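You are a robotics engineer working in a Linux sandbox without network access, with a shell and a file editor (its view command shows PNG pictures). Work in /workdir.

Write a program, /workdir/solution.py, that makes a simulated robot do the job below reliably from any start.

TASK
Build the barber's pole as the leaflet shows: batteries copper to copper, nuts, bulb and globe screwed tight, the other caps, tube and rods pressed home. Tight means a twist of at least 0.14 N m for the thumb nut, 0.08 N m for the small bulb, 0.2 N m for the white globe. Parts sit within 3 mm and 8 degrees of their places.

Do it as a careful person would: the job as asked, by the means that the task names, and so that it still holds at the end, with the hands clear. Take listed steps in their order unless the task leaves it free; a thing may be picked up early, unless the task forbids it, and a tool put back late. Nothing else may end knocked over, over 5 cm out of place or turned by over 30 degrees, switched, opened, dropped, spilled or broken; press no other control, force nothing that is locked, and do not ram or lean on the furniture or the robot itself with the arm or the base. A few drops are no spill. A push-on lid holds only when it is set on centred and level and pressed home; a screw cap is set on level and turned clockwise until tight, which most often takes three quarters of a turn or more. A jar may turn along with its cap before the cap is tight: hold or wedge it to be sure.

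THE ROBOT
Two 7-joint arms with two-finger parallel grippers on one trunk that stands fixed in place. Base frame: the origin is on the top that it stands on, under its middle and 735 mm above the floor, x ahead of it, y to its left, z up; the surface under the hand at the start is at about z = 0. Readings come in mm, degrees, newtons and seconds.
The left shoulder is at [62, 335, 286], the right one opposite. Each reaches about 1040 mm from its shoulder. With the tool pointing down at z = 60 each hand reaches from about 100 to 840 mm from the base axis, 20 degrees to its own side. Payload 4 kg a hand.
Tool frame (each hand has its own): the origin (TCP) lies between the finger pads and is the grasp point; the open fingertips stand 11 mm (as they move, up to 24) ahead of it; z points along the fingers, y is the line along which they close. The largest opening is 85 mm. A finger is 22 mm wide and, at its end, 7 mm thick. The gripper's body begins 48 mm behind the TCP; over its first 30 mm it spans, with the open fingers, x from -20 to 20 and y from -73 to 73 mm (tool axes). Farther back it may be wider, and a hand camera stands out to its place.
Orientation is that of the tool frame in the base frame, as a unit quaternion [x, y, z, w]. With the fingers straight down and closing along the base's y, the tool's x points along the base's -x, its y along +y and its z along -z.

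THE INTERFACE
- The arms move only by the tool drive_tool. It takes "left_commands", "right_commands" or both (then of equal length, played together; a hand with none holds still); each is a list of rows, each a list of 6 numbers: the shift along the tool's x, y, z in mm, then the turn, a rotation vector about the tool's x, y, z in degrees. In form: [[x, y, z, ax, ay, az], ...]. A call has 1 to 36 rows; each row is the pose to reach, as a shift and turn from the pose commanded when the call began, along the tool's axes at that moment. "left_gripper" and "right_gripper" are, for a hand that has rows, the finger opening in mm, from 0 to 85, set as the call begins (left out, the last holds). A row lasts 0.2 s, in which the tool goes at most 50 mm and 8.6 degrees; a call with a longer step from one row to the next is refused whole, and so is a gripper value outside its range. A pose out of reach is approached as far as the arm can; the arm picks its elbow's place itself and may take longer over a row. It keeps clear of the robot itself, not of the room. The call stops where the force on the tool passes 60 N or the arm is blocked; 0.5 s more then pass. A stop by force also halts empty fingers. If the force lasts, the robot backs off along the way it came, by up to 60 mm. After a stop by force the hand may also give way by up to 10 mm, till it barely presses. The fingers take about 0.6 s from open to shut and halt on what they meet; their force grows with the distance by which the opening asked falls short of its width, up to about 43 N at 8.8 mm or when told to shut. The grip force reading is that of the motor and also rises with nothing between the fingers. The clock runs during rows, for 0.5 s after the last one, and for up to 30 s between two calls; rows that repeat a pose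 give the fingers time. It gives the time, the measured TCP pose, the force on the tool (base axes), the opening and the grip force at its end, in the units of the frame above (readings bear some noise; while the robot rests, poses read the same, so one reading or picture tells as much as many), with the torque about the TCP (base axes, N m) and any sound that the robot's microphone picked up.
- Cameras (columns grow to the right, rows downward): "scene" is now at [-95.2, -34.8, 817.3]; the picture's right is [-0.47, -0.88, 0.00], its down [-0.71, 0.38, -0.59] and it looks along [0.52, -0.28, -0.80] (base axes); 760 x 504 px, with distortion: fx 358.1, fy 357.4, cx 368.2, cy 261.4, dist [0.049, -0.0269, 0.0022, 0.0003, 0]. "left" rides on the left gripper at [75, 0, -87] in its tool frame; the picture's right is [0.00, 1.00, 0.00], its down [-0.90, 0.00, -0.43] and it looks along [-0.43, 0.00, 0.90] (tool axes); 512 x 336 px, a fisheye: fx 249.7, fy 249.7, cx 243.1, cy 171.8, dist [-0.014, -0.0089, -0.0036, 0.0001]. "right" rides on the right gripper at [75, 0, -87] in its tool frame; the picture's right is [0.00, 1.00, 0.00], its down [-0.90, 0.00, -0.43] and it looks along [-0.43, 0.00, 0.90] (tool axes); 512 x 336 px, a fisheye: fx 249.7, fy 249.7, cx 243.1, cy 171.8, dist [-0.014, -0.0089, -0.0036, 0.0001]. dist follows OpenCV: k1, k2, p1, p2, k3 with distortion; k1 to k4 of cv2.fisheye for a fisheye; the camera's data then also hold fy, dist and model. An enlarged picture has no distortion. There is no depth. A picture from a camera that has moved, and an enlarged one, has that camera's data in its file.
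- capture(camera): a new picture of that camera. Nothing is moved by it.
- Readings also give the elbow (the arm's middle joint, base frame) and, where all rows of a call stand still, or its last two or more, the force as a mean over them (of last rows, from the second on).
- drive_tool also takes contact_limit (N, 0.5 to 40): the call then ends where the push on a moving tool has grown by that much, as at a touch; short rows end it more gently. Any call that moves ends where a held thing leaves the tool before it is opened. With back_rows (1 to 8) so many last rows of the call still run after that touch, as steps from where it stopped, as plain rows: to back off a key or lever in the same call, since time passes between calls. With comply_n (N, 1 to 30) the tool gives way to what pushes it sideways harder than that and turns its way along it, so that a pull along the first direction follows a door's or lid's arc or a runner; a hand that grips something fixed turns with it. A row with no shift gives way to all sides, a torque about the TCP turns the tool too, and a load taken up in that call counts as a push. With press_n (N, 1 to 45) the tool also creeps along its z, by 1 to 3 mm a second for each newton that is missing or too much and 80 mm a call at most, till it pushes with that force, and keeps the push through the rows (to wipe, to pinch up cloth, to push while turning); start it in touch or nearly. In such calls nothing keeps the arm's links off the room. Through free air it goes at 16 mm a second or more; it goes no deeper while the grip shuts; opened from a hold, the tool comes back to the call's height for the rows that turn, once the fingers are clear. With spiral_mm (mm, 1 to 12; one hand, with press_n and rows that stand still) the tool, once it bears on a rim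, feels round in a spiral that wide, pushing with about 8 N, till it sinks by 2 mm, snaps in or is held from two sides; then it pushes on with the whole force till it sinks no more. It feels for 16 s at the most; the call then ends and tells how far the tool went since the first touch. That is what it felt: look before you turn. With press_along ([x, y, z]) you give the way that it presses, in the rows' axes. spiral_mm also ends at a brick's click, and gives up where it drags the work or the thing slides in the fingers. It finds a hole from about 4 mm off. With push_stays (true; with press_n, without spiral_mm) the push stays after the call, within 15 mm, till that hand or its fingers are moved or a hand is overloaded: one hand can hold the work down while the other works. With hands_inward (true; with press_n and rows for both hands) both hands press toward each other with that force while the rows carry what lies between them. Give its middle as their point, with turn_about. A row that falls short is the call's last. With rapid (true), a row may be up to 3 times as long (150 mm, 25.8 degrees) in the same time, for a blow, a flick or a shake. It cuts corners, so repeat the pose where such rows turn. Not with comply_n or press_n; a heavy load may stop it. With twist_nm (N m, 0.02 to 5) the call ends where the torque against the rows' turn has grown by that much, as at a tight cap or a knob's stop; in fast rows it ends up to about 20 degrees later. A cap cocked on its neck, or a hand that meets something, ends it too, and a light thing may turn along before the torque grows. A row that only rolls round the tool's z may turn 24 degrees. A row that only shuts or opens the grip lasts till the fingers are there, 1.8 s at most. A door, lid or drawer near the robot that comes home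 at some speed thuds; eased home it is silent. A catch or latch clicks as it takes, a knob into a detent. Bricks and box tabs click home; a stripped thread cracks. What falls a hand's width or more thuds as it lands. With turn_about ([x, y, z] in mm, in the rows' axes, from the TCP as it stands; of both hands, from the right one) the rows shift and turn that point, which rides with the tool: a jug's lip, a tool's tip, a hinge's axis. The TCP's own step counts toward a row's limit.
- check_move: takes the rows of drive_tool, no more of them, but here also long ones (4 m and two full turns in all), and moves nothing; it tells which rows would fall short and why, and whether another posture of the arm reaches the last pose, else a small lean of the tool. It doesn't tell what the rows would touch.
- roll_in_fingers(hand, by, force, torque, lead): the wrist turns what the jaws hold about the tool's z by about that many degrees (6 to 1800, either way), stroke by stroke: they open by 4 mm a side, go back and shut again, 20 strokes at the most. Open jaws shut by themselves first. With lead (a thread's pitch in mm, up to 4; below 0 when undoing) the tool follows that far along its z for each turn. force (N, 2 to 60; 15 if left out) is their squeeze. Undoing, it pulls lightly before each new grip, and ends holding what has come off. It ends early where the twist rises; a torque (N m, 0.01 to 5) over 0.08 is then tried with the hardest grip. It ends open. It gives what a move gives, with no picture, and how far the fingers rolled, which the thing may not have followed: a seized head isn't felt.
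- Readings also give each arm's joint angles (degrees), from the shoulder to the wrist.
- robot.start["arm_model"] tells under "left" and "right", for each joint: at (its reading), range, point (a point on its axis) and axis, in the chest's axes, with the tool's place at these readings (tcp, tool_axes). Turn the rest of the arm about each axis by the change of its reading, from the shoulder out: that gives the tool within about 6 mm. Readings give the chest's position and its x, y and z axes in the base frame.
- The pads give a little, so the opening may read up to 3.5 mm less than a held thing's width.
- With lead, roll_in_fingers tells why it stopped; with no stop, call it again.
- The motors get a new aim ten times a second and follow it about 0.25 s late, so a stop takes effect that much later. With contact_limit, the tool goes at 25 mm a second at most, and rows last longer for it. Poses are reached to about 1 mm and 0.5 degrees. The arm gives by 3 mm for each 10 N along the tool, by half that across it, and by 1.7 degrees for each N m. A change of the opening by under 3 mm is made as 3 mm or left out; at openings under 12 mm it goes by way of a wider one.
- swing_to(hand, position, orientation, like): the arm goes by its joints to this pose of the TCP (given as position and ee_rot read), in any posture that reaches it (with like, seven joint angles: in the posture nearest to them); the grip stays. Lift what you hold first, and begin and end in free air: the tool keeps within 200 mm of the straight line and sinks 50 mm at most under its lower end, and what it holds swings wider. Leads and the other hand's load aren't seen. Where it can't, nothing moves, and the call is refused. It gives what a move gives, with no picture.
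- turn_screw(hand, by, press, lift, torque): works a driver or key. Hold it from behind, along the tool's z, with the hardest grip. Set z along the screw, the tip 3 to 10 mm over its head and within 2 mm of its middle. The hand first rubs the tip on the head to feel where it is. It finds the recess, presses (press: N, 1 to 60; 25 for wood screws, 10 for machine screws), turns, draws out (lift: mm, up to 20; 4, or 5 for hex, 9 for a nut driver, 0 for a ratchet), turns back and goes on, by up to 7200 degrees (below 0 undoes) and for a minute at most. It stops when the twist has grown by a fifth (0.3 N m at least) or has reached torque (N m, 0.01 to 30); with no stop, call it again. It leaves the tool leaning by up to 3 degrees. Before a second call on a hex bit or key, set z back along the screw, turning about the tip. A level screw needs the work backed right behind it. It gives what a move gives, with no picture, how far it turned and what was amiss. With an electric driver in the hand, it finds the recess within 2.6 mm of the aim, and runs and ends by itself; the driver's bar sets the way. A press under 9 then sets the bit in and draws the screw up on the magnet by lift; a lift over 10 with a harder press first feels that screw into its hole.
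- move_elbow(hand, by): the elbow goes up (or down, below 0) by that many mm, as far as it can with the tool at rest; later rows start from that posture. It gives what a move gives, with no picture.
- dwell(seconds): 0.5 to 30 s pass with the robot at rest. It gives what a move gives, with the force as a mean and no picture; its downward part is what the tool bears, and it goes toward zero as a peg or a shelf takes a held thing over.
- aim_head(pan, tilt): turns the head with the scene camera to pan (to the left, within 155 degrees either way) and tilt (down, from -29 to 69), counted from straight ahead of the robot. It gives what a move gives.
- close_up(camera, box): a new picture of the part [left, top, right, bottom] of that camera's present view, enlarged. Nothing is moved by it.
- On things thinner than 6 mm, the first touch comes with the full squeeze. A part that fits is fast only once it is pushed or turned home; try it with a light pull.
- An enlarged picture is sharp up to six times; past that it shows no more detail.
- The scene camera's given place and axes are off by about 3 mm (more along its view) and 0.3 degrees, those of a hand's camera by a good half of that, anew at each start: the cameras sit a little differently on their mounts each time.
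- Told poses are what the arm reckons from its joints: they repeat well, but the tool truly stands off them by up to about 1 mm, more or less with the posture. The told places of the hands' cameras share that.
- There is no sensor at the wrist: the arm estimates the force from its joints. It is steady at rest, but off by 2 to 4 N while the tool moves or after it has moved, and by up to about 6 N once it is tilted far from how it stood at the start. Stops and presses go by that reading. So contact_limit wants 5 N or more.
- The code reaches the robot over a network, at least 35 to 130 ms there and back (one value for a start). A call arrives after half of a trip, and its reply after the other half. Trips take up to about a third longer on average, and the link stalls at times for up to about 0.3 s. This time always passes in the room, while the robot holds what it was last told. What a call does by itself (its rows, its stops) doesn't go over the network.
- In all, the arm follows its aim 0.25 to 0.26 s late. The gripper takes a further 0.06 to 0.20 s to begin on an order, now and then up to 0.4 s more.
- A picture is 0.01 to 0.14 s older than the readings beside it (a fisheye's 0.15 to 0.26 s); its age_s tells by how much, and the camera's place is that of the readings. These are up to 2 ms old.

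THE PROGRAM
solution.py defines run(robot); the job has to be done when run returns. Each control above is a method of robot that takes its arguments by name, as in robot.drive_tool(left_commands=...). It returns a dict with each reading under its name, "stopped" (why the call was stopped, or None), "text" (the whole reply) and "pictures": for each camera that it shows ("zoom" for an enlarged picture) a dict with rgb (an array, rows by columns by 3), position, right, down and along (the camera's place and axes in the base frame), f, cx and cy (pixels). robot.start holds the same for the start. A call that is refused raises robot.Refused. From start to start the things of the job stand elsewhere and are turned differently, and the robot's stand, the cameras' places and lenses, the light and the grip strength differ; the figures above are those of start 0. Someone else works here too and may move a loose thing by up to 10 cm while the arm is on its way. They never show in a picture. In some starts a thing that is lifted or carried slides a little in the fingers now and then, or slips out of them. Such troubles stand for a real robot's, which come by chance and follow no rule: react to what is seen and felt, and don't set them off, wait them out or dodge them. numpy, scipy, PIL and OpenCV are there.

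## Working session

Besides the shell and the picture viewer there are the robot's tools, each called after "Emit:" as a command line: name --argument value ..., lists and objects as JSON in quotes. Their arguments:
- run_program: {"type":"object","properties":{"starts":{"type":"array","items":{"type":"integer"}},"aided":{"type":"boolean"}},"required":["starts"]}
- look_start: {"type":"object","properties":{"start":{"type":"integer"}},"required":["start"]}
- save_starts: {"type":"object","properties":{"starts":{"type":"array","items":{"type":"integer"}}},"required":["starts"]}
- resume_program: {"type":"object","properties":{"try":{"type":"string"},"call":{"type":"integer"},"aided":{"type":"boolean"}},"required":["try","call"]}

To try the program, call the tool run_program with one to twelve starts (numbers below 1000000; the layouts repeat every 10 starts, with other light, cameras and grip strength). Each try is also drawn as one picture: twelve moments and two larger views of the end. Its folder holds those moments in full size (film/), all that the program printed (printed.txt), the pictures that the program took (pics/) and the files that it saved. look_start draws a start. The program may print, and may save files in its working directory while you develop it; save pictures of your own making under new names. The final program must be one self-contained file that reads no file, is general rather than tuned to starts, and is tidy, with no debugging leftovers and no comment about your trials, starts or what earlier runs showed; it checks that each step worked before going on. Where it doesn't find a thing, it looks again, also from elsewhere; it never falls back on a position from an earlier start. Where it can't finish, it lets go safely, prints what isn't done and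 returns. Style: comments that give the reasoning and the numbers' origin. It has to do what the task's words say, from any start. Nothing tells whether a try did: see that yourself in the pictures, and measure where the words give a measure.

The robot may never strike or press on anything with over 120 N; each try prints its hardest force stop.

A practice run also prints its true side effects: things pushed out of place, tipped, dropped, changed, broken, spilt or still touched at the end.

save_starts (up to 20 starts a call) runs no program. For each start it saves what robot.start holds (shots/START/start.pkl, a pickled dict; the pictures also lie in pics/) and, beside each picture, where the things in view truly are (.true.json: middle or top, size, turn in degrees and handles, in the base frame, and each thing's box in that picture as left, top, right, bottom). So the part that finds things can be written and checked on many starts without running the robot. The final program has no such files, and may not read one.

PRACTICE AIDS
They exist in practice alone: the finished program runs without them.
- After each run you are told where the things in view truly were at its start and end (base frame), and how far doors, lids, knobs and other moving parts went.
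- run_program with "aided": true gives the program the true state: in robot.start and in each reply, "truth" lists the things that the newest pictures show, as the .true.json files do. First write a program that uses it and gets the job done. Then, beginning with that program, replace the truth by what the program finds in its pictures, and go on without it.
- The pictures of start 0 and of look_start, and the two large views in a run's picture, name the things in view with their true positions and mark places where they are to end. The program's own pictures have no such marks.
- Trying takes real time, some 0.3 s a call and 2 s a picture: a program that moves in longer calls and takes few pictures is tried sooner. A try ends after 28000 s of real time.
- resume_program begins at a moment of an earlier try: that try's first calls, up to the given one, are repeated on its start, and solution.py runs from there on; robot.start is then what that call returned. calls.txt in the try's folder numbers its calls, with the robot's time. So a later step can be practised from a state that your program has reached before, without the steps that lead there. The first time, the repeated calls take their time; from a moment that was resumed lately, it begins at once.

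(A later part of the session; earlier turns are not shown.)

```bash
cd /workdir; cat src/c_shapes.py src/d_parts.py
```

```text
# ----------------------------------------------------------------------------- shapes

class Body:
    def moved(self, by):
        body = copy.copy(self)
        body.at, body.middle = by @ self.at, carry(by, self.middle)
        return body


class Lathe(Body):
    """A turned body.  The profile is a closed line of (radius, height) that runs out along
    the underside, up the outside and back in."""

    def __init__(self, profile, at=None):
        self.profile = np.array(profile, float)
        self.at = np.eye(4) if at is None else at
        self.low = self.profile[:, 1].min()
        self.middle = carry(self.at, [0, 0, self.profile[:, 1].mean()])
        cells = np.round((self.profile - [0, self.low]) * 8).astype(np.int32) + 1
        self.section = cv2.fillPoly(np.zeros(cells.max(0)[::-1] + 2, np.uint8), [cells], 1)

    def inside(self, points):
        local = carry(inv(self.at), points)
        rows, columns = self.section.shape
        row = np.clip((local[..., 2] - self.low) * 8 + 1.5, 0, rows - 1).astype(int)
        column = np.minimum(np.hypot(local[..., 0], local[..., 1]) * 8 + 1.5, columns - 1).astype(int)
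        return self.section[row, column] > 0

    def surface(self, spacing):
        """Points all over it."""
        rings = np.vstack([np.linspace(a, b, math.ceil(np.linalg.norm(b - a) / spacing), endpoint=False)
                           for a, b in zip(self.profile, np.roll(self.profile, -1, 0))])
        return carry(self.at, [(r * math.cos(a), r * math.sin(a), z) for r, z in rings
                               for a in np.linspace(0, 2 * np.pi, math.ceil(6.3 * r / spacing) + 3, endpoint=False)])

    def edges(self, eye, spacing):
        """Points and directions of its corners and of its outline as seen from the eye."""
        eye = carry(inv(self.at), eye)
        sides = np.roll(self.profile, -1, 0) - self.profile
        normals = sides[:, ::-1] * [1, -1] / np.linalg.norm(sides, axis=1)[:, None]
        found = []
        for (r, z), side, normal, before in zip(self.profile, sides, normals, np.roll(normals, 1, 0)):
            if r > 0:
                angle = np.linspace(0, 2 * np.pi, int(np.clip(6.3 * r / spacing, 12, 90)), endpoint=False)
                c, s = np.cos(angle), np.sin(angle)
                sight = np.c_[eye[0] * c + eye[1] * s - r, np.full(len(c), eye[2] - z)]
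                front, front_before = sight @ normal > 0, sight @ before > 0
                sharp = normal @ before < 0.87      # a bend under 30 degrees shows no line
                shown = (front != front_before) | (sharp & front)
                found.append(np.c_[r * c, r * s, z + 0 * c, -s, c, 0 * c][shown])
            lean = normal[0] * math.hypot(eye[0], eye[1])
            grazing = (normal[0] * r - normal[1] * (eye[2] - z)) / lean if lean > 1e-6 else 2
            if abs(grazing) < 1:
                count = int(np.clip(np.linalg.norm(side) / spacing, 1, 30))
                along = [r, z] + np.outer((np.arange(count) + 0.5) / count, side)
                for sign in (-1, 1):
                    angle = math.atan2(eye[1], eye[0]) + sign * math.acos(grazing)
                    lift = np.array([[math.cos(angle), math.sin(angle), 0], [0, 0, 1]])
                    found.append(np.c_[along @ lift, np.tile(side @ lift, (count, 1))])
        found = np.vstack(found)
        return carry(self.at, found[:, :3]), found[:, 3:] @ self.at[:3, :3].T


class Block(Body):
    """A box, given by two opposite corners."""

    def __init__(self, low, high, at=None):
        self.corners = np.array([low, high], float)
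        self.at = np.eye(4) if at is None else at
        self.middle = carry(self.at, self.corners.mean(axis=0))

    def inside(self, points):
        local = carry(inv(self.at), points)
        return np.all((local > self.corners[0]) & (local < self.corners[1]), axis=-1)

    def surface(self, spacing):
        ticks = [np.linspace(low, high, math.ceil((high - low) / spacing) + 1) for low, high in self.corners.T]
        return carry(self.at, list(itertools.product(*ticks)))

    def edges(self, eye, spacing):
        eye = carry(inv(self.at), eye)
        front = [eye < self.corners[0], eye > self.corners[1]]
        found = [np.zeros((0, 6))]
        for axis, i, j in itertools.product(range(3), (0, 1), (0, 1)):
            a, b = (axis + 1) % 3, (axis + 2) % 3
            low, high = self.corners[:, axis]
            if front[i][a] or front[j][b]:
                count = int(np.clip((high - low) / spacing, 1, 30))
                edge = np.zeros((count, 6))
                edge[:, axis] = low + (high - low) * (np.arange(count) + 1) / (count + 1)
                edge[:, a], edge[:, b], edge[:, 3 + axis] = self.corners[i, a], self.corners[j, b], 1
                found.append(edge)
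        found = np.vstack(found)
        return carry(self.at, found[:, :3]), found[:, 3:] @ self.at[:3, :3].T


def post(radius, low, high, x=0.0, y=0.0, bore=0.0):
    return Lathe([(bore, low), (radius, low), (radius, high), (bore, high)], shift(x, y))


def hidden(points, eye, bodies):
    """Which points lie behind one of the bodies.  The first 1.5 mm of a ray are left out, as
    it sets out from a surface; its steps grow, since only near things are thin."""
    toward = eye - points
    toward /= np.linalg.norm(toward, axis=1)[:, None]
    rays = points[:, None] + toward[:, None] * np.geomspace(1.5, 120, 40)[:, None]
    behind = np.zeros(len(points), bool)
    for body in bodies:
        behind |= body.inside(rays).any(axis=1)
    return behind


def seen_edges(bodies, eye, spacing, screens=()):
    """The edges of the bodies that neither they nor the screens hide from the eye."""
    points, directions = map(np.vstack, zip(*(body.edges(eye, spacing) for body in bodies)))
    directions /= np.linalg.norm(directions, axis=1)[:, None]
    # Set out from just beside the edge, on either side: an outline is hidden on one side only.
    beside = np.cross(directions, eye - points)
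    beside *= 0.3 / (np.linalg.norm(beside, axis=1)[:, None] + 1e-9)
    everything = list(bodies) + list(screens)
    shown = ~(hidden(points + beside, eye, everything) & hidden(points - beside, eye, everything))
    return points[shown], directions[shown]


# ----------------------------------------------------------------------------- the kit
# Shapes were measured in enlarged pictures of the parts, to about 0.3 mm.

def band(inner, outer, z):
    """Points that cover a ring."""
    return np.array([(r * math.cos(a), r * math.sin(a), z) for r in np.linspace(inner, outer, 3)
                     for a in np.linspace(0, 2 * np.pi, 20, endpoint=False)])


def strip(x0, x1, y0, y1, z):
    return np.array([(x, y, z) for x in np.linspace(x0, x1, 8) for y in np.linspace(y0, y1, 4)])


class Part:
    """bodies: its shape, the main body first.  level: the height of its plainest outline from
    above.  patches: its colours.  period: the turn after which it looks the same (0: any).
    rest: how high it stands over the table as laid out."""

    def __init__(self, name, bodies, level, patches, period=0, rest=0.0, is_round=True):
        self.name, self.bodies, self.patches = name, bodies, patches
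        self.level, self.period, self.rest, self.round = level + rest, period, rest, is_round
        points, directions = seen_edges(bodies[:1] if is_round else bodies, np.array([0, 0, 2000.0]), 1.5)
        near = (abs(points[:, 2] - level) < 14) & (abs(directions[:, 2]) < 0.5)
        self.outline = points[near], directions[near]
        self.radius = np.hypot(*points[:, :2].T).max()
        self.cloud = np.vstack([body.surface(9) for body in bodies])
        self.height = self.cloud[:, 2].max()


STUD_X, BAY_Y, SOCKET_XY, PIN_Y, SLOT_Y = 64.0, 42.0, 32.5, 64.0, -64.0
FLOOR_Z, DECK_Z = 12.0, 32.7        # the tops of the foot's plate and of the cover
CORNERS = [(x * SOCKET_XY, y * SOCKET_XY) for x, y in ((1, 1), (-1, 1), (-1, -1), (1, -1))]

FOOT = Part("iron foot", [Lathe([(0, 0), (88, 0), (88, 10), (86, FLOOR_Z), (0, FLOOR_Z)])]
            + [Lathe([(0, 12), (7, 12), (7, 42), (3, 42), (3, 57.5), (2, 59), (0, 59)], shift(x)) for x in (-STUD_X, STUD_X)]
            + [Block((x - 1.3, y - 7, 12), (x + 1.3, y + 7, 29.5)) for x in (-27, 27) for y in (-BAY_Y, BAY_Y)],
            12, [("dark", band(20, 80, 12))], period=180)
COVER = Part("red cover", [Lathe([(5.6, 30), (85, 0), (85, 28), (84, 31), (81, DECK_Z), (26, DECK_Z), (26, 46),
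                                  (23, 46), (23, DECK_Z), (5.6, DECK_Z)])]
             + [post(8.3, DECK_Z, 42, x, y, bore=5.2) for x, y in CORNERS]
             + [post(3.8, DECK_Z - 0.1, DECK_Z + 0.1, x) for x in (-STUD_X, STUD_X)] + [post(2.1, DECK_Z, 42, 0, PIN_Y)]
             + [Block((-21.5, SLOT_Y + y - 1.3, DECK_Z), (21.5, SLOT_Y + y + 1.3, 42)) for y in (-4.3, 4.3)],
             DECK_Z, [("red", band(56, 78, DECK_Z))], period=360)
BATTERY = Part("battery", [Lathe([(0, -25), (12, -25), (12.9, -24), (12.9, 8.5), (13, 8.5), (13, 22.5), (12, 23.5), (3, 23.5), (3, 25), (0, 25)], shift(z=13) @ turn(y=90))], 13,
               [("blue", strip(-20, 4, -9, 9, 20)), ("copper", strip(12, 21, -9, 9, 20))], period=360, rest=6, is_round=False)
MOTOR = Part("motor", [Lathe([(0, 12), (16.5, 12), (16.5, 21.5), (16, 22), (5, 22), (5, 24), (3, 24), (3, 46.5), (2, 48), (0, 48)]),
                       Block((-19.8, -16.8, 0.6), (19.8, 16.8, 11.4))],
             22, [("grey", band(7, 14, 22))], period=180)
NUT = Part("thumb nut", [post(10.5, 0, 14, bore=3.4)], 14, [("brass", band(5, 9, 14)), ("black", band(0, 1.2, 14))])
KNOB = Part("switch cap", [Lathe([(0, 0), (10, 0), (10, 15), (9.4, 16), (0, 16)])], 15, [("dark", band(0, 7, 16)), ("wood", band(17, 19, 0))])
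DISC = Part("drive disc", [Lathe([(0, 0), (21.5, 0), (21.5, 4), (18.6, 4), (18.6, 8), (16.6, 10), (8, 10), (8, 29), (7.3, 30), (0, 30)])], 4,
            [("dark", band(3, 16, 12))])
DRUM = Part("striped drum", [post(21.2, 0, 140, bore=19)], 140, [("white", band(19.7, 20.3, 140))])
TUBE = Part("clear tube", [post(29.4, 0, 160, bore=26.7)], 160, [("glass", band(27.8, 28.7, 160))])
ROD = Part("guard rod", [Lathe([(0, 0), (5, 0), (5, 160), (3.5, 160), (3.5, 169), (1.5, 172), (0, 172)])], 160,
           [("grey", band(3.5, 4.5, 160))], rest=6)
PLATE = Part("blue top plate", [Lathe([(0, 0), (26.5, 0), (26.5, 7), (56, 7), (56, 10.5), (55, 12), (25.5, 12), (25.5, 23.5), (18.3, 23.5), (18.3, 32.3),
                                       (13.5, 32.3), (13.5, 12), (0, 12)])]
             + [post(4.3, 11.9, 12.1, x, y) for x, y in CORNERS], 12, [("blue", band(32, 52, 12))], period=90)
HOLDER = Part("lamp holder", [Lathe([(0, 0), (13, 0), (13, 32), (12.4, 32.8), (7.1, 32.8), (7.1, 21.5), (0, 21.5)])], 32, [("white", band(8.5, 11.5, 33))])
BULB = Part("bulb", [Lathe([(0, 0), (6.5, 0), (6.5, 12), (11.6, 21), (11.5, 36), (4, 44), (0, 44)])], 33,
            [("yellow", band(1, 9, 40))], rest=3)
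GLOBE = Part("white globe", [Lathe([(0, 0), (22.7, 0)] + [(30.1 * math.cos(a), 31 + 30.1 * math.sin(a)) for a in np.radians(np.arange(-41, 86, 14))]
                                   + [(3, 61.1), (3, 67.5), (2.1, 69), (0, 69)])], 31, [("white", band(10, 22, 52))])
FINIAL = Part("brass finial", [Lathe([(0, 0), (7, 0), (7, 7.5), (5, 10.5), (8.9, 15), (8.9, 19.5), (1, 27.8), (0, 27.8)])], 19,
              [("brass", band(1, 7, 22))])
SIGN = Part("sign", [Block((-30, -2.5, 10), (30, 2.5, 40))], 40, [("white", strip(-26, 26, -0.8, 0.8, 40))], period=180, rest=5.5, is_round=False)

KIT = {FOOT: 1, BATTERY: 2, MOTOR: 1, COVER: 1, NUT: 2, KNOB: 1, DISC: 1, DRUM: 1, TUBE: 1, ROD: 4,
       PLATE: 1, HOLDER: 1, BULB: 1, GLOBE: 1, FINIAL: 1, SIGN: 1}


class Hold:
    """How a part is taken.  tips: the height on the part down to which the fingertips go.
    width: the part's width there.  yaws: the tool's yaws on the part (None: any).  squeeze:
    by how much the fingers are told to shut past the width (None: all the way).  draw: how
    deep it stands in its wooden holder.  aside: how far from the middle of the pads it lies."""

    def __init__(self, tips, width, yaws=None, squeeze=None, spare=14.0, draw=0.0, aside=0.0):
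        self.tips, self.width, self.yaws, self.draw, self.aside = tips, width, yaws, draw, aside
        self.shut = 0.0 if squeeze is None else width - squeeze
        self.open = width + spare


HOLDS = {
    BATTERY: Hold(5, 25.8, (0, 180), spare=10),         # the other battery lies 26 mm off
    MOTOR: Hold(13, 33, (90, 270)),                     # the fingers stay clear of the batteries
    COVER: Hold(DECK_Z + 2, 52, (0, 90, 180, 270)),     # by its ring, between the sockets
    NUT: Hold(2.5, 20.5),
    KNOB: Hold(3, 19.5),
    DISC: Hold(14, 16),                                 # the fingertips stay over the cover's ring
    DRUM: Hold(108, 42, squeeze=4),                     # card
    TUBE: Hold(128, 58.8),
    ROD: Hold(133, 10, spare=10, draw=28, aside=-4),    # aside, as the fingers pass close by the tube
    PLATE: Hold(14, 51, (0, 90, 180, 270)),             # by its lower boss, between the rods' tips
    HOLDER: Hold(23, 26),                               # the rest of it goes into the plate
    BULB: Hold(19, 23, draw=12),
    GLOBE: Hold(19, 60, spare=16),
    FINIAL: Hold(7, 17.8),
    SIGN: Hold(20, 60, (90, 270), spare=12, draw=12),
}


class Seat:
    """Where a part goes: at place on its support.  rim: how high over its place it stands if it
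    misses.  clear: how high it has to be brought in.  snaps: it is a push fit.  thread: its
    pitch, the turns that it takes, and the twist in N m to which it is tightened.  marks: what
    the place is found by, if not by the support's own shape."""

    def __init__(self, part, support, place, rim, clear=0.0, snaps=False, thread=None, marks=None):
        self.part, self.support, self.place, self.snaps, self.thread = part, support, place, snaps, thread
        self.rim, self.clear, self.marks = rim, max(rim, clear), marks or support.bodies
        self.rests = thread[0] * thread[1] if thread else 1.0 if snaps else 0.0     # as first set on


CAGE = [post(29.4, DECK_Z + 150, DECK_Z + 160, bore=26.7)] + [
    Lathe(ROD.bodies[0].profile, shift(x, y, DECK_Z)) for x, y in CORNERS]

# The leaflet's steps.  The bay at +y has its copper contact at +x, and so has a battery its copper end.
SEATS = [
    *(Seat(BATTERY, FOOT, turn(z=yaw) @ shift(0, BAY_Y, FLOOR_Z), 18) for yaw in (180, 0)),
    Seat(MOTOR, FOOT, shift(z=FLOOR_Z), 7),
    Seat(COVER, FOOT, shift(z=13.3), 17, clear=47),
    *(Seat(NUT, FOOT, shift(x, 0, 46), 13, thread=(1.0, 6.05, 0.2)) for x in (-STUD_X, STUD_X)),
    Seat(KNOB, COVER, shift(0, PIN_Y, DECK_Z), 10, snaps=True),
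    Seat(DISC, MOTOR, shift(z=39), 9, snaps=True),
    Seat(DRUM, DISC, shift(z=4), 6, clear=26),
    Seat(TUBE, COVER, shift(z=DECK_Z), 14, clear=150, snaps=True),
    *(Seat(ROD, COVER, shift(x, y, DECK_Z), 10, snaps=True) for x, y in CORNERS),
    Seat(PLATE, COVER, shift(z=DECK_Z + 153), 12, clear=19, snaps=True, marks=CAGE),
    Seat(HOLDER, PLATE, shift(z=12), 21, snaps=True),
    Seat(BULB, HOLDER, shift(z=21.5), 12, thread=(2.0, 2.0, 0.15)),
    Seat(GLOBE, PLATE, shift(z=23.5), 9, clear=55, thread=(2.0, 2.0, 0.3)),
    Seat(FINIAL, GLOBE, shift(z=61), 8, snaps=True),
    Seat(SIGN, COVER, shift(0, SLOT_Y, DECK_Z), 10, snaps=True),
]
```

```bash
cd /workdir; cat src/e_vision.py src/f_eyes.py src/g_room.py
```

```text
# ----------------------------------------------------------------------------- seeing

# Colours as ranges of: brightness, red over green, blue over green.  All are logarithms,
# counted from the table's wood in the same picture, which takes out exposure and tint.
COLOURS = {
    "wood": ((-0.45, 0.35), (-0.08, 0.10), (-0.14, 0.10)),
    "dark": ((-9.0, -0.25), (-0.50, -0.05), (0.15, 0.75)),
    "black": ((-9.0, -0.8), (-9.0, 9.0), (-9.0, 9.0)),
    "white": ((0.12, 9.0), (-0.45, -0.10), (0.13, 0.70)),
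    "grey": ((-0.9, 9.0), (-0.55, -0.07), (0.13, 0.80)),
    "glass": ((-0.5, 0.4), (-0.30, 0.03), (0.02, 0.50)),
    "red": ((-9.0, 0.30), (0.18, 9.0), (0.15, 9.0)),
    "blue": ((-9.0, 0.35), (-9.0, -0.28), (0.55, 9.0)),
    "copper": ((-1.2, 0.55), (0.13, 1.0), (-1.2, 0.10)),
    "brass": ((-0.9, 9.0), (-0.30, 0.22), (-9.0, -0.13)),
    "yellow": ((0.15, 9.0), (-0.35, -0.09), (-0.45, 0.13)),
}


def sample(image, uv):
    uv = np.asarray(uv, np.float32)
    flat = uv.reshape(-1, uv.shape[-2], 2)
    values = cv2.remap(image, flat[..., 0], flat[..., 1], cv2.INTER_LINEAR, borderMode=cv2.BORDER_REPLICATE)
    return values.reshape(uv.shape[:-1] + image.shape[2:])


class View:
    """An enlarged picture, and where it was taken from."""

    def __init__(self, picture, mount, opening=85.0):
        self.told = shift(*picture["position"])
        axes = np.c_[picture["right"], picture["down"], picture["along"]]
        self.told[:3, :3] = Rotation.from_matrix(axes).as_matrix()
        self.camera = self.told @ mount
        self.focal, self.centre = picture["f"], np.array([picture["cx"], picture["cy"]])
        self.size = np.array(picture["rgb"].shape[1::-1])
        self.opening = opening
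        self.rgb = picture["rgb"]
        rgb = cv2.GaussianBlur(picture["rgb"].astype(np.float32), (0, 0), 0.8)
        logs = np.log(rgb + 4)
        tones = np.dstack([logs[..., 1], logs[..., 0] - logs[..., 1], logs[..., 2] - logs[..., 1]])
        wood = tones[(abs(tones[..., 1] - 0.26) < 0.13) & (abs(tones[..., 2] + 0.44) < 0.16) & (logs[..., 1] > 4.2)]
        # With no table in the picture, take the wood as it usually comes out.
        self.tones = tones - (np.median(wood, axis=0) if len(wood) > 8000 else np.float32([4.95, 0.25, -0.41]))
        self.shades = np.log(rgb + 40)      # even grain in light and dark places
        around = cv2.GaussianBlur(rgb, (0, 0), 6) + 40      # a logarithm would push edges to their dark side
        self.slopes = [cv2.Sobel(rgb, -1, *order, ksize=3) / 8 / around for order in ((1, 0), (0, 1))]

    @property
    def eye(self):
        return self.camera[:3, 3]

    def project(self, points, camera=None):
        local = carry(inv(self.camera if camera is None else camera), points)
        return self.centre + self.focal * local[..., :2] / np.maximum(local[..., 2:], 1)

    def holds(self, uv):
        return np.all((uv > 3) & (uv < self.size - 4), axis=-1)

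    def pixel(self, point):
        """The size of a pixel at this point."""
        return carry(inv(self.camera), point)[2] / self.focal

    def fingers(self, frame):
        """The two fingers as blocks in the given frame: 22 mm wide, and thick toward their roots."""
        tool = inv(frame) @ self.told @ inv(CAMERA)
        return [Block((-12, self.opening / 2 + 0.6, -60), (12, self.opening / 2 + 16, tip_reach(self.opening) + 1),
                      tool @ turn(z=side)) for side in (0, 180)]

    def is_colour(self, name, uv):
        low, high = np.array(COLOURS[name], np.float32).T
        tones = sample(self.tones, uv)
        return np.clip(np.minimum(tones - low, high - tones).min(axis=-1) / 0.08 + 0.5, 0, 1)

    def scan(self, points, directions, reach):
        """Looks across each expected edge, in half pixels up to reach to either side.  Gives the
        points' pixels, the directions across, the steps, and how steep and how clear an edge is there."""
        uv = self.project(points)
        along = self.project(points + 0.1 * directions) - uv
        along /= np.linalg.norm(along, axis=1)[:, None] + 1e-9
        across = along[:, ::-1] * [1, -1]
        steps = np.arange(-math.ceil(reach) - 0.5, math.ceil(reach) + 0.6, 0.5)
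        line = uv[:, None] + across[:, None] * steps[:, None]
        gx, gy = (sample(slope, line) for slope in self.slopes)
        steep, askew = (np.linalg.norm(gx * d[:, None, :1] + gy * d[:, None, 1:], axis=2)
                        for d in np.float32([across, along]))
        edge = np.maximum(steep - 1.5 * askew, 0) * self.holds(line)
        edge[:, [0, -1]] = 0
        edge[:, 1:-1] *= (steep[:, 1:-1] >= steep[:, :-2]) & (steep[:, 1:-1] > steep[:, 2:])
        return uv, across, steps, steep, edge ** 2 / (edge ** 2 + FAINT ** 2)

    def trace(self, points, directions, reach):
        """The nearest clear edge to each expected one: its pixel, the direction across it, and
        how clear it is (0 to 1)."""
        uv, across, steps, steep, clear = self.scan(points, directions, reach)
        best = np.argmax((clear * steep ** 0.25 * np.exp(-(steps / reach) ** 2))[:, 1:-1], axis=1) + 1
        row = np.arange(len(uv))
        a, b, c = (steep[row, best + k] for k in (-1, 0, 1))
        offset = steps[best] + 0.25 * np.clip((a - c) / np.minimum(a - 2 * b + c, -1e-9), -1, 1)
        return uv + across * offset[:, None], across, clear[row, best]


FAINT = 0.012       # change of shade per pixel at which an edge counts half: twice the grain


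def moving(x=0.0, y=0.0, z=0.0, ax=0.0, ay=0.0, az=0.0):
    return shift(x, y, z) @ turn(ax, ay, az)


def misses(view, points, traced, camera=None):
    """How many pixels the points lie off their traced edges, weighted by how clear those are."""
    uv, across, clear = traced
    return np.sum((view.project(points, camera) - uv) * across, axis=1) * clear


def consensus(evidence, gains):
    """The motion, each of its shares from -1 to 1, that brings most points onto edges.  evidence
    has a row of cells for each point; gains tell by how many cells a full share moves the point.
    The range is halved again and again, and the most promising boxes are kept."""
    rows, middle = np.arange(len(evidence)), evidence.shape[1] // 2
    corners = np.array(list(itertools.product((-1, 1), repeat=gains.shape[1])), np.float32)
    boxes, half, slack = np.zeros_like(corners[:1]), 1.0, 1
    while slack:
        half /= 2
        boxes = (boxes[:, None] + half * corners).reshape(-1, gains.shape[1])
        slack = int(half * np.median(abs(gains).sum(axis=1)))
        cells = np.clip(boxes @ np.float32(gains.T) + middle + 0.5, 0, 2 * middle).astype(int)
        promise = cv2.dilate(evidence, np.ones((1, 2 * slack + 1), np.uint8))[rows, cells].sum(axis=1)
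        boxes = boxes[np.argsort(-promise)[:2400 // len(corners)]]
    return boxes[0]


def fit(view, bodies, pose, frame=None, screens=(), **free):
    """Moves the bodies from pose till their edges lie on the picture's.  free tells how far they
    may go along and about each axis of the frame (their own, if none is given), as in x=2, az=5.
    Returns the pose and the share of the edges that the picture bears out."""
    frame = pose if frame is None else frame
    inward, limits = inv(frame) @ pose, np.array(list(free.values()), float)

    def moved(shares):
        return frame @ moving(**dict(zip(free, shares * limits))) @ inward

    def edges(at):
        points, directions = seen_edges(bodies, carry(inv(at), view.eye), max(4 * pixel, 0.8),
                                        list(screens) + view.fingers(at))
        return points, directions @ at[:3, :3].T

    pixel = view.pixel(carry(pose, bodies[0].middle))
    blur = max(0.8, 0.25 / pixel)       # in pixels: the shapes are right to about 0.25 mm
    points, directions = edges(pose)
    uv = view.project(carry(pose, points))
    if view.holds(uv).sum() < 12:
        return pose, 0.0
    flows = np.array([(view.project(carry(moved(step), points)) - view.project(carry(moved(-step), points))) / 2
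                      for step in np.eye(len(free))])
    _, across, _, _, clear = view.scan(carry(pose, points), directions, np.linalg.norm(flows, axis=2).sum(axis=0).max() + 3)
    evidence = np.minimum(cv2.GaussianBlur(np.float32(clear), (0, 1), 2 * blur) * 5 * blur, 1)
    shares = consensus(evidence, 2 * (flows * across).sum(axis=2).T)

    points, directions = edges(moved(shares))
    if len(points) < 12:
        return pose, 0.0
    for span in (2.5 * blur, 2 * blur):
        traced = view.trace(carry(moved(shares), points), directions, span)
        shares = least_squares(lambda s: np.r_[misses(view, carry(moved(s), points), traced), 0.3 * (s - shares) * limits],
                               np.float64(shares), loss="soft_l1", f_scale=0.6 * blur, max_nfev=5).x
    uv = view.project(carry(moved(shares), points))
    found, _, clear = view.trace(carry(moved(shares), points), directions, 2.5 * blur)
    borne = np.sum(clear * np.exp(-0.5 * (np.linalg.norm(found - uv, axis=1) / (1.3 * blur)) ** 2))
    return moved(shares), float(borne / max(view.holds(uv).sum(), 0.7 * len(points)))


def colour_match(view, part, pose):
    """How well the worst of the part's coloured patches shows at this pose (0 to 1)."""
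    return min((float(view.is_colour(name, view.project(carry(pose, points))).mean())
                for name, points in part.patches), default=1.0)


def rough_places(view, part, centre, radius, count):
    """Likely poses of a standing part near centre, best first.  The picture is laid flat at the
    height of the part's outline, and the outline and its colours are slid over it."""
    cell = max(view.pixel([*centre, part.level]), radius / 200, 0.5)
    rim = math.ceil((part.radius + 10) / cell)
    ticks = np.arange(-math.ceil(radius / cell) - rim, math.ceil(radius / cell) + rim + 1) * cell
    x, y = np.meshgrid(centre[0] + ticks, centre[1] + ticks)
    uv = view.project(np.dstack([x, y, np.full_like(x, part.level)]))
    inside = view.holds(uv)
    flat = sample(cv2.GaussianBlur(view.shades, (0, 0), 0.4 * cell / view.pixel([*centre, part.level])), uv)
    gx, gy = (cv2.Sobel(flat, -1, *order, ksize=3) / 8 for order in ((1, 0), (0, 1)))
    # Twice the edges' angle, so that light-to-dark and dark-to-light count alike.
    weight = cv2.erode(np.float32(inside), None) / ((gx * gx + gy * gy).sum(axis=2) + (1.5 * FAINT) ** 2)
    layers = {name: view.is_colour(name, uv) * inside for name, _ in part.patches}
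    layers.update(cos=(gx * gx - gy * gy).sum(axis=2) * weight, sin=2 * (gx * gy).sum(axis=2) * weight)
    layers = {name: cv2.GaussianBlur(np.float32(layer), (0, 0), 0.7) for name, layer in layers.items()}

    def gather(name, points, weights):
        kernel = np.zeros((2 * rim + 1, 2 * rim + 1), np.float32)
        cells = np.round(points[:, :2] / cell).astype(int) + rim
        np.add.at(kernel, (cells[:, 1], cells[:, 0]), weights / len(points))
        return cv2.matchTemplate(layers[name], kernel, cv2.TM_CCORR)

    points, directions = part.outline
    yaws = [0] if part.round else np.arange(0, part.period, 6)
    scores = []
    for yaw in yaws:
        angle = 2 * (np.arctan2(directions[:, 1], directions[:, 0]) + math.radians(yaw + 90))
        turned = carry(turn(z=yaw), points)
        score = gather("cos", turned, np.cos(angle)) + gather("sin", turned, np.sin(angle))
        for name, patch in part.patches:
            score = score * (0.2 + 0.8 * gather(name, carry(turn(z=yaw), patch), 1))
        scores.append(score)
    best, places = np.max(scores, axis=0), []
    for _ in range(count):
        row, column = np.unravel_index(np.argmax(best), best.shape)
        if best[row, column] < 0.08:
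            break
        yaw = yaws[np.argmax([score[row, column] for score in scores])]
        places.append(upright(x[0, column + rim], y[row + rim, 0], part.rest, yaw))
        cv2.circle(best, (int(column), int(row)), int(max(0.6 * part.radius, 8) / cell), 0, -1)
    return places


def best_yaw(view, part, pose):
    """Turns a round part till what stands on it lies on edges in the picture."""
    pixel = view.pixel(pose[:3, 3])
    points, directions = seen_edges(part.bodies[1:], np.array([0, 0, view.eye[2] - pose[2, 3]]), 3)
    tries = [pose @ turn(z=yaw) for yaw in np.arange(0, part.period, 1.5)]
    return max(tries, key=lambda T: view.trace(carry(T, points), directions @ T[:3, :3].T, 1 / pixel)[2].sum())


def search(view, part, centre, radius, count=4):
    """Where the part may stand within radius of centre: (score from 0 to 1, pose), best first."""
    found = []
    for pose in rough_places(view, part, centre, radius, count):
        if part.round:
            pose, score = fit(view, part.bodies[:1], pose, x=2.5, y=2.5)
        if part.round and part.period:
            pose = best_yaw(view, part, pose)
        if part.period:
            pose, score = fit(view, part.bodies, pose, x=2 if part.round else 4, y=2 if part.round else 4, az=3 if part.round else 7)
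        found.append((score * (0.25 + 0.75 * colour_match(view, part, pose)), pose))
    return sorted(found, key=lambda entry: -entry[0])



def fit_mount(views, bodies, pose):
    """Where the camera truly sits on the hand, and where the bodies stand, from views all round."""
    mount = np.eye(4)
    for reach in np.geomspace(5, 0.8, 6):
        traces = []
        for view in views:
            view.camera = view.told @ mount
            pixel = view.pixel(pose[:3, 3])
            points, directions = seen_edges(bodies, carry(inv(pose), view.eye), 3 * pixel, view.fingers(pose))
            span = max(reach / pixel, 2)
            traces.append((view, points, view.trace(carry(pose, points), directions @ pose[:3, :3].T, span), span))

        def residuals(values):
            placed, fixed = pose @ upright(*values[6:8], 0, values[8]), mount @ moving(*values[:6])
            return np.concatenate([misses(view, carry(placed, points), traced, view.told @ fixed) / (0.25 * span)
                                   for view, points, traced, span in traces] + [0.3 * values])

        values = least_squares(residuals, np.zeros(9), loss="soft_l1", max_nfev=8).x
        mount, pose = mount @ moving(*values[:6]), pose @ upright(*values[6:8], 0, values[8])
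    return mount, pose

class Eyes:
    """The right hand's camera."""

    def __init__(self, arm):
        self.arm = arm
        self.lens = arm.robot.start["pictures"]["right"]
        self.mount = np.eye(4)      # where the camera truly is, from where it is told to be

    def picture(self, point, half):
        """An enlargement that shows half mm to either side of the point."""
        x, y, z = carry(inv(self.arm.pose @ CAMERA), point)
        # The fisheye's pixels go by the angle from its axis; its distortion is too small to matter here.
        aside = math.hypot(x, y) + 1e-9
        u, v = np.array([self.lens["cx"], self.lens["cy"]]) + self.lens["f"] * math.atan2(aside, z) / aside * np.array([x, y])
        w = max(self.lens["f"] * math.atan2(half, math.hypot(aside, z)), 30)
        rows, columns = self.lens["rgb"].shape[:2]
        u, v = np.clip(u, w / 2, columns - w / 2), np.clip(v, w / 2, rows - w / 2)
        box = [max(u - w, 0), max(v - w, 0), min(u + w, columns - 1), min(v + w, rows - 1)]
        reply = self.arm.robot.close_up(camera="right", box=[int(round(edge)) for edge in box])
        return View(reply["pictures"]["zoom"], self.mount, self.arm.opening)



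# ----------------------------------------------------------------------------- keeping clear

class Thing:
    """One part of the kit and where it is.  In the hand, held is its pose in the tool's frame."""

    def __init__(self, part, pose):
        self.part, self.pose, self.built, self.held = part, pose, False, None
        self.laid = yaw_of(pose)

    def __str__(self):
        return "the " + self.part.name


def hand_boxes(opening, free=0.0):
    """The hand in the tool's frame, as pairs of corners, measured in pictures of it.  What lies
    between the fingers counts as hand, but for the width that is left free."""
    half, tip = opening / 2, tip_reach(opening)
    fingers = [((-11, free / 2, -50), (11, half + 13, tip)), ((-17, free / 2, -50), (17, half + 36, tip - 35))]
    return fingers + [((x0, -y1, z0), (x1, -y0, z1)) for (x0, y0, z0), (x1, y1, z1) in fingers] + [
        ((-20, -half / 2 - 54, -110), (20, half / 2 + 54, -30)),                # the fingers' links
        ((-54, -44, -330), (44, 44, -70)),                                      # body and wrist
        ((40, -20, -125), (102, 20, -72)), ((40, -48, -190), (88, 48, -115))]   # camera


def clearance(poses, boxes, points):
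    """The least gap between the points and the boxes of a tool that takes these poses, up to 40 mm."""
    least = 40.0
    for pose in poses:
        x, y, z = np.float32(carry(inv(pose), points).T)
        for (x0, y0, z0), (x1, y1, z1) in boxes:
            near = (z < z1 + least) & (z > z0 - least)
            if near.any():
                beyond = [np.maximum(np.maximum(low - v[near], v[near] - high), 0)
                          for v, low, high in ((x, x0, x1), (y, y0, y1), (z, z0, z1))]
                least = min(least, math.sqrt(sum(b * b for b in beyond).min()))
    return least
```

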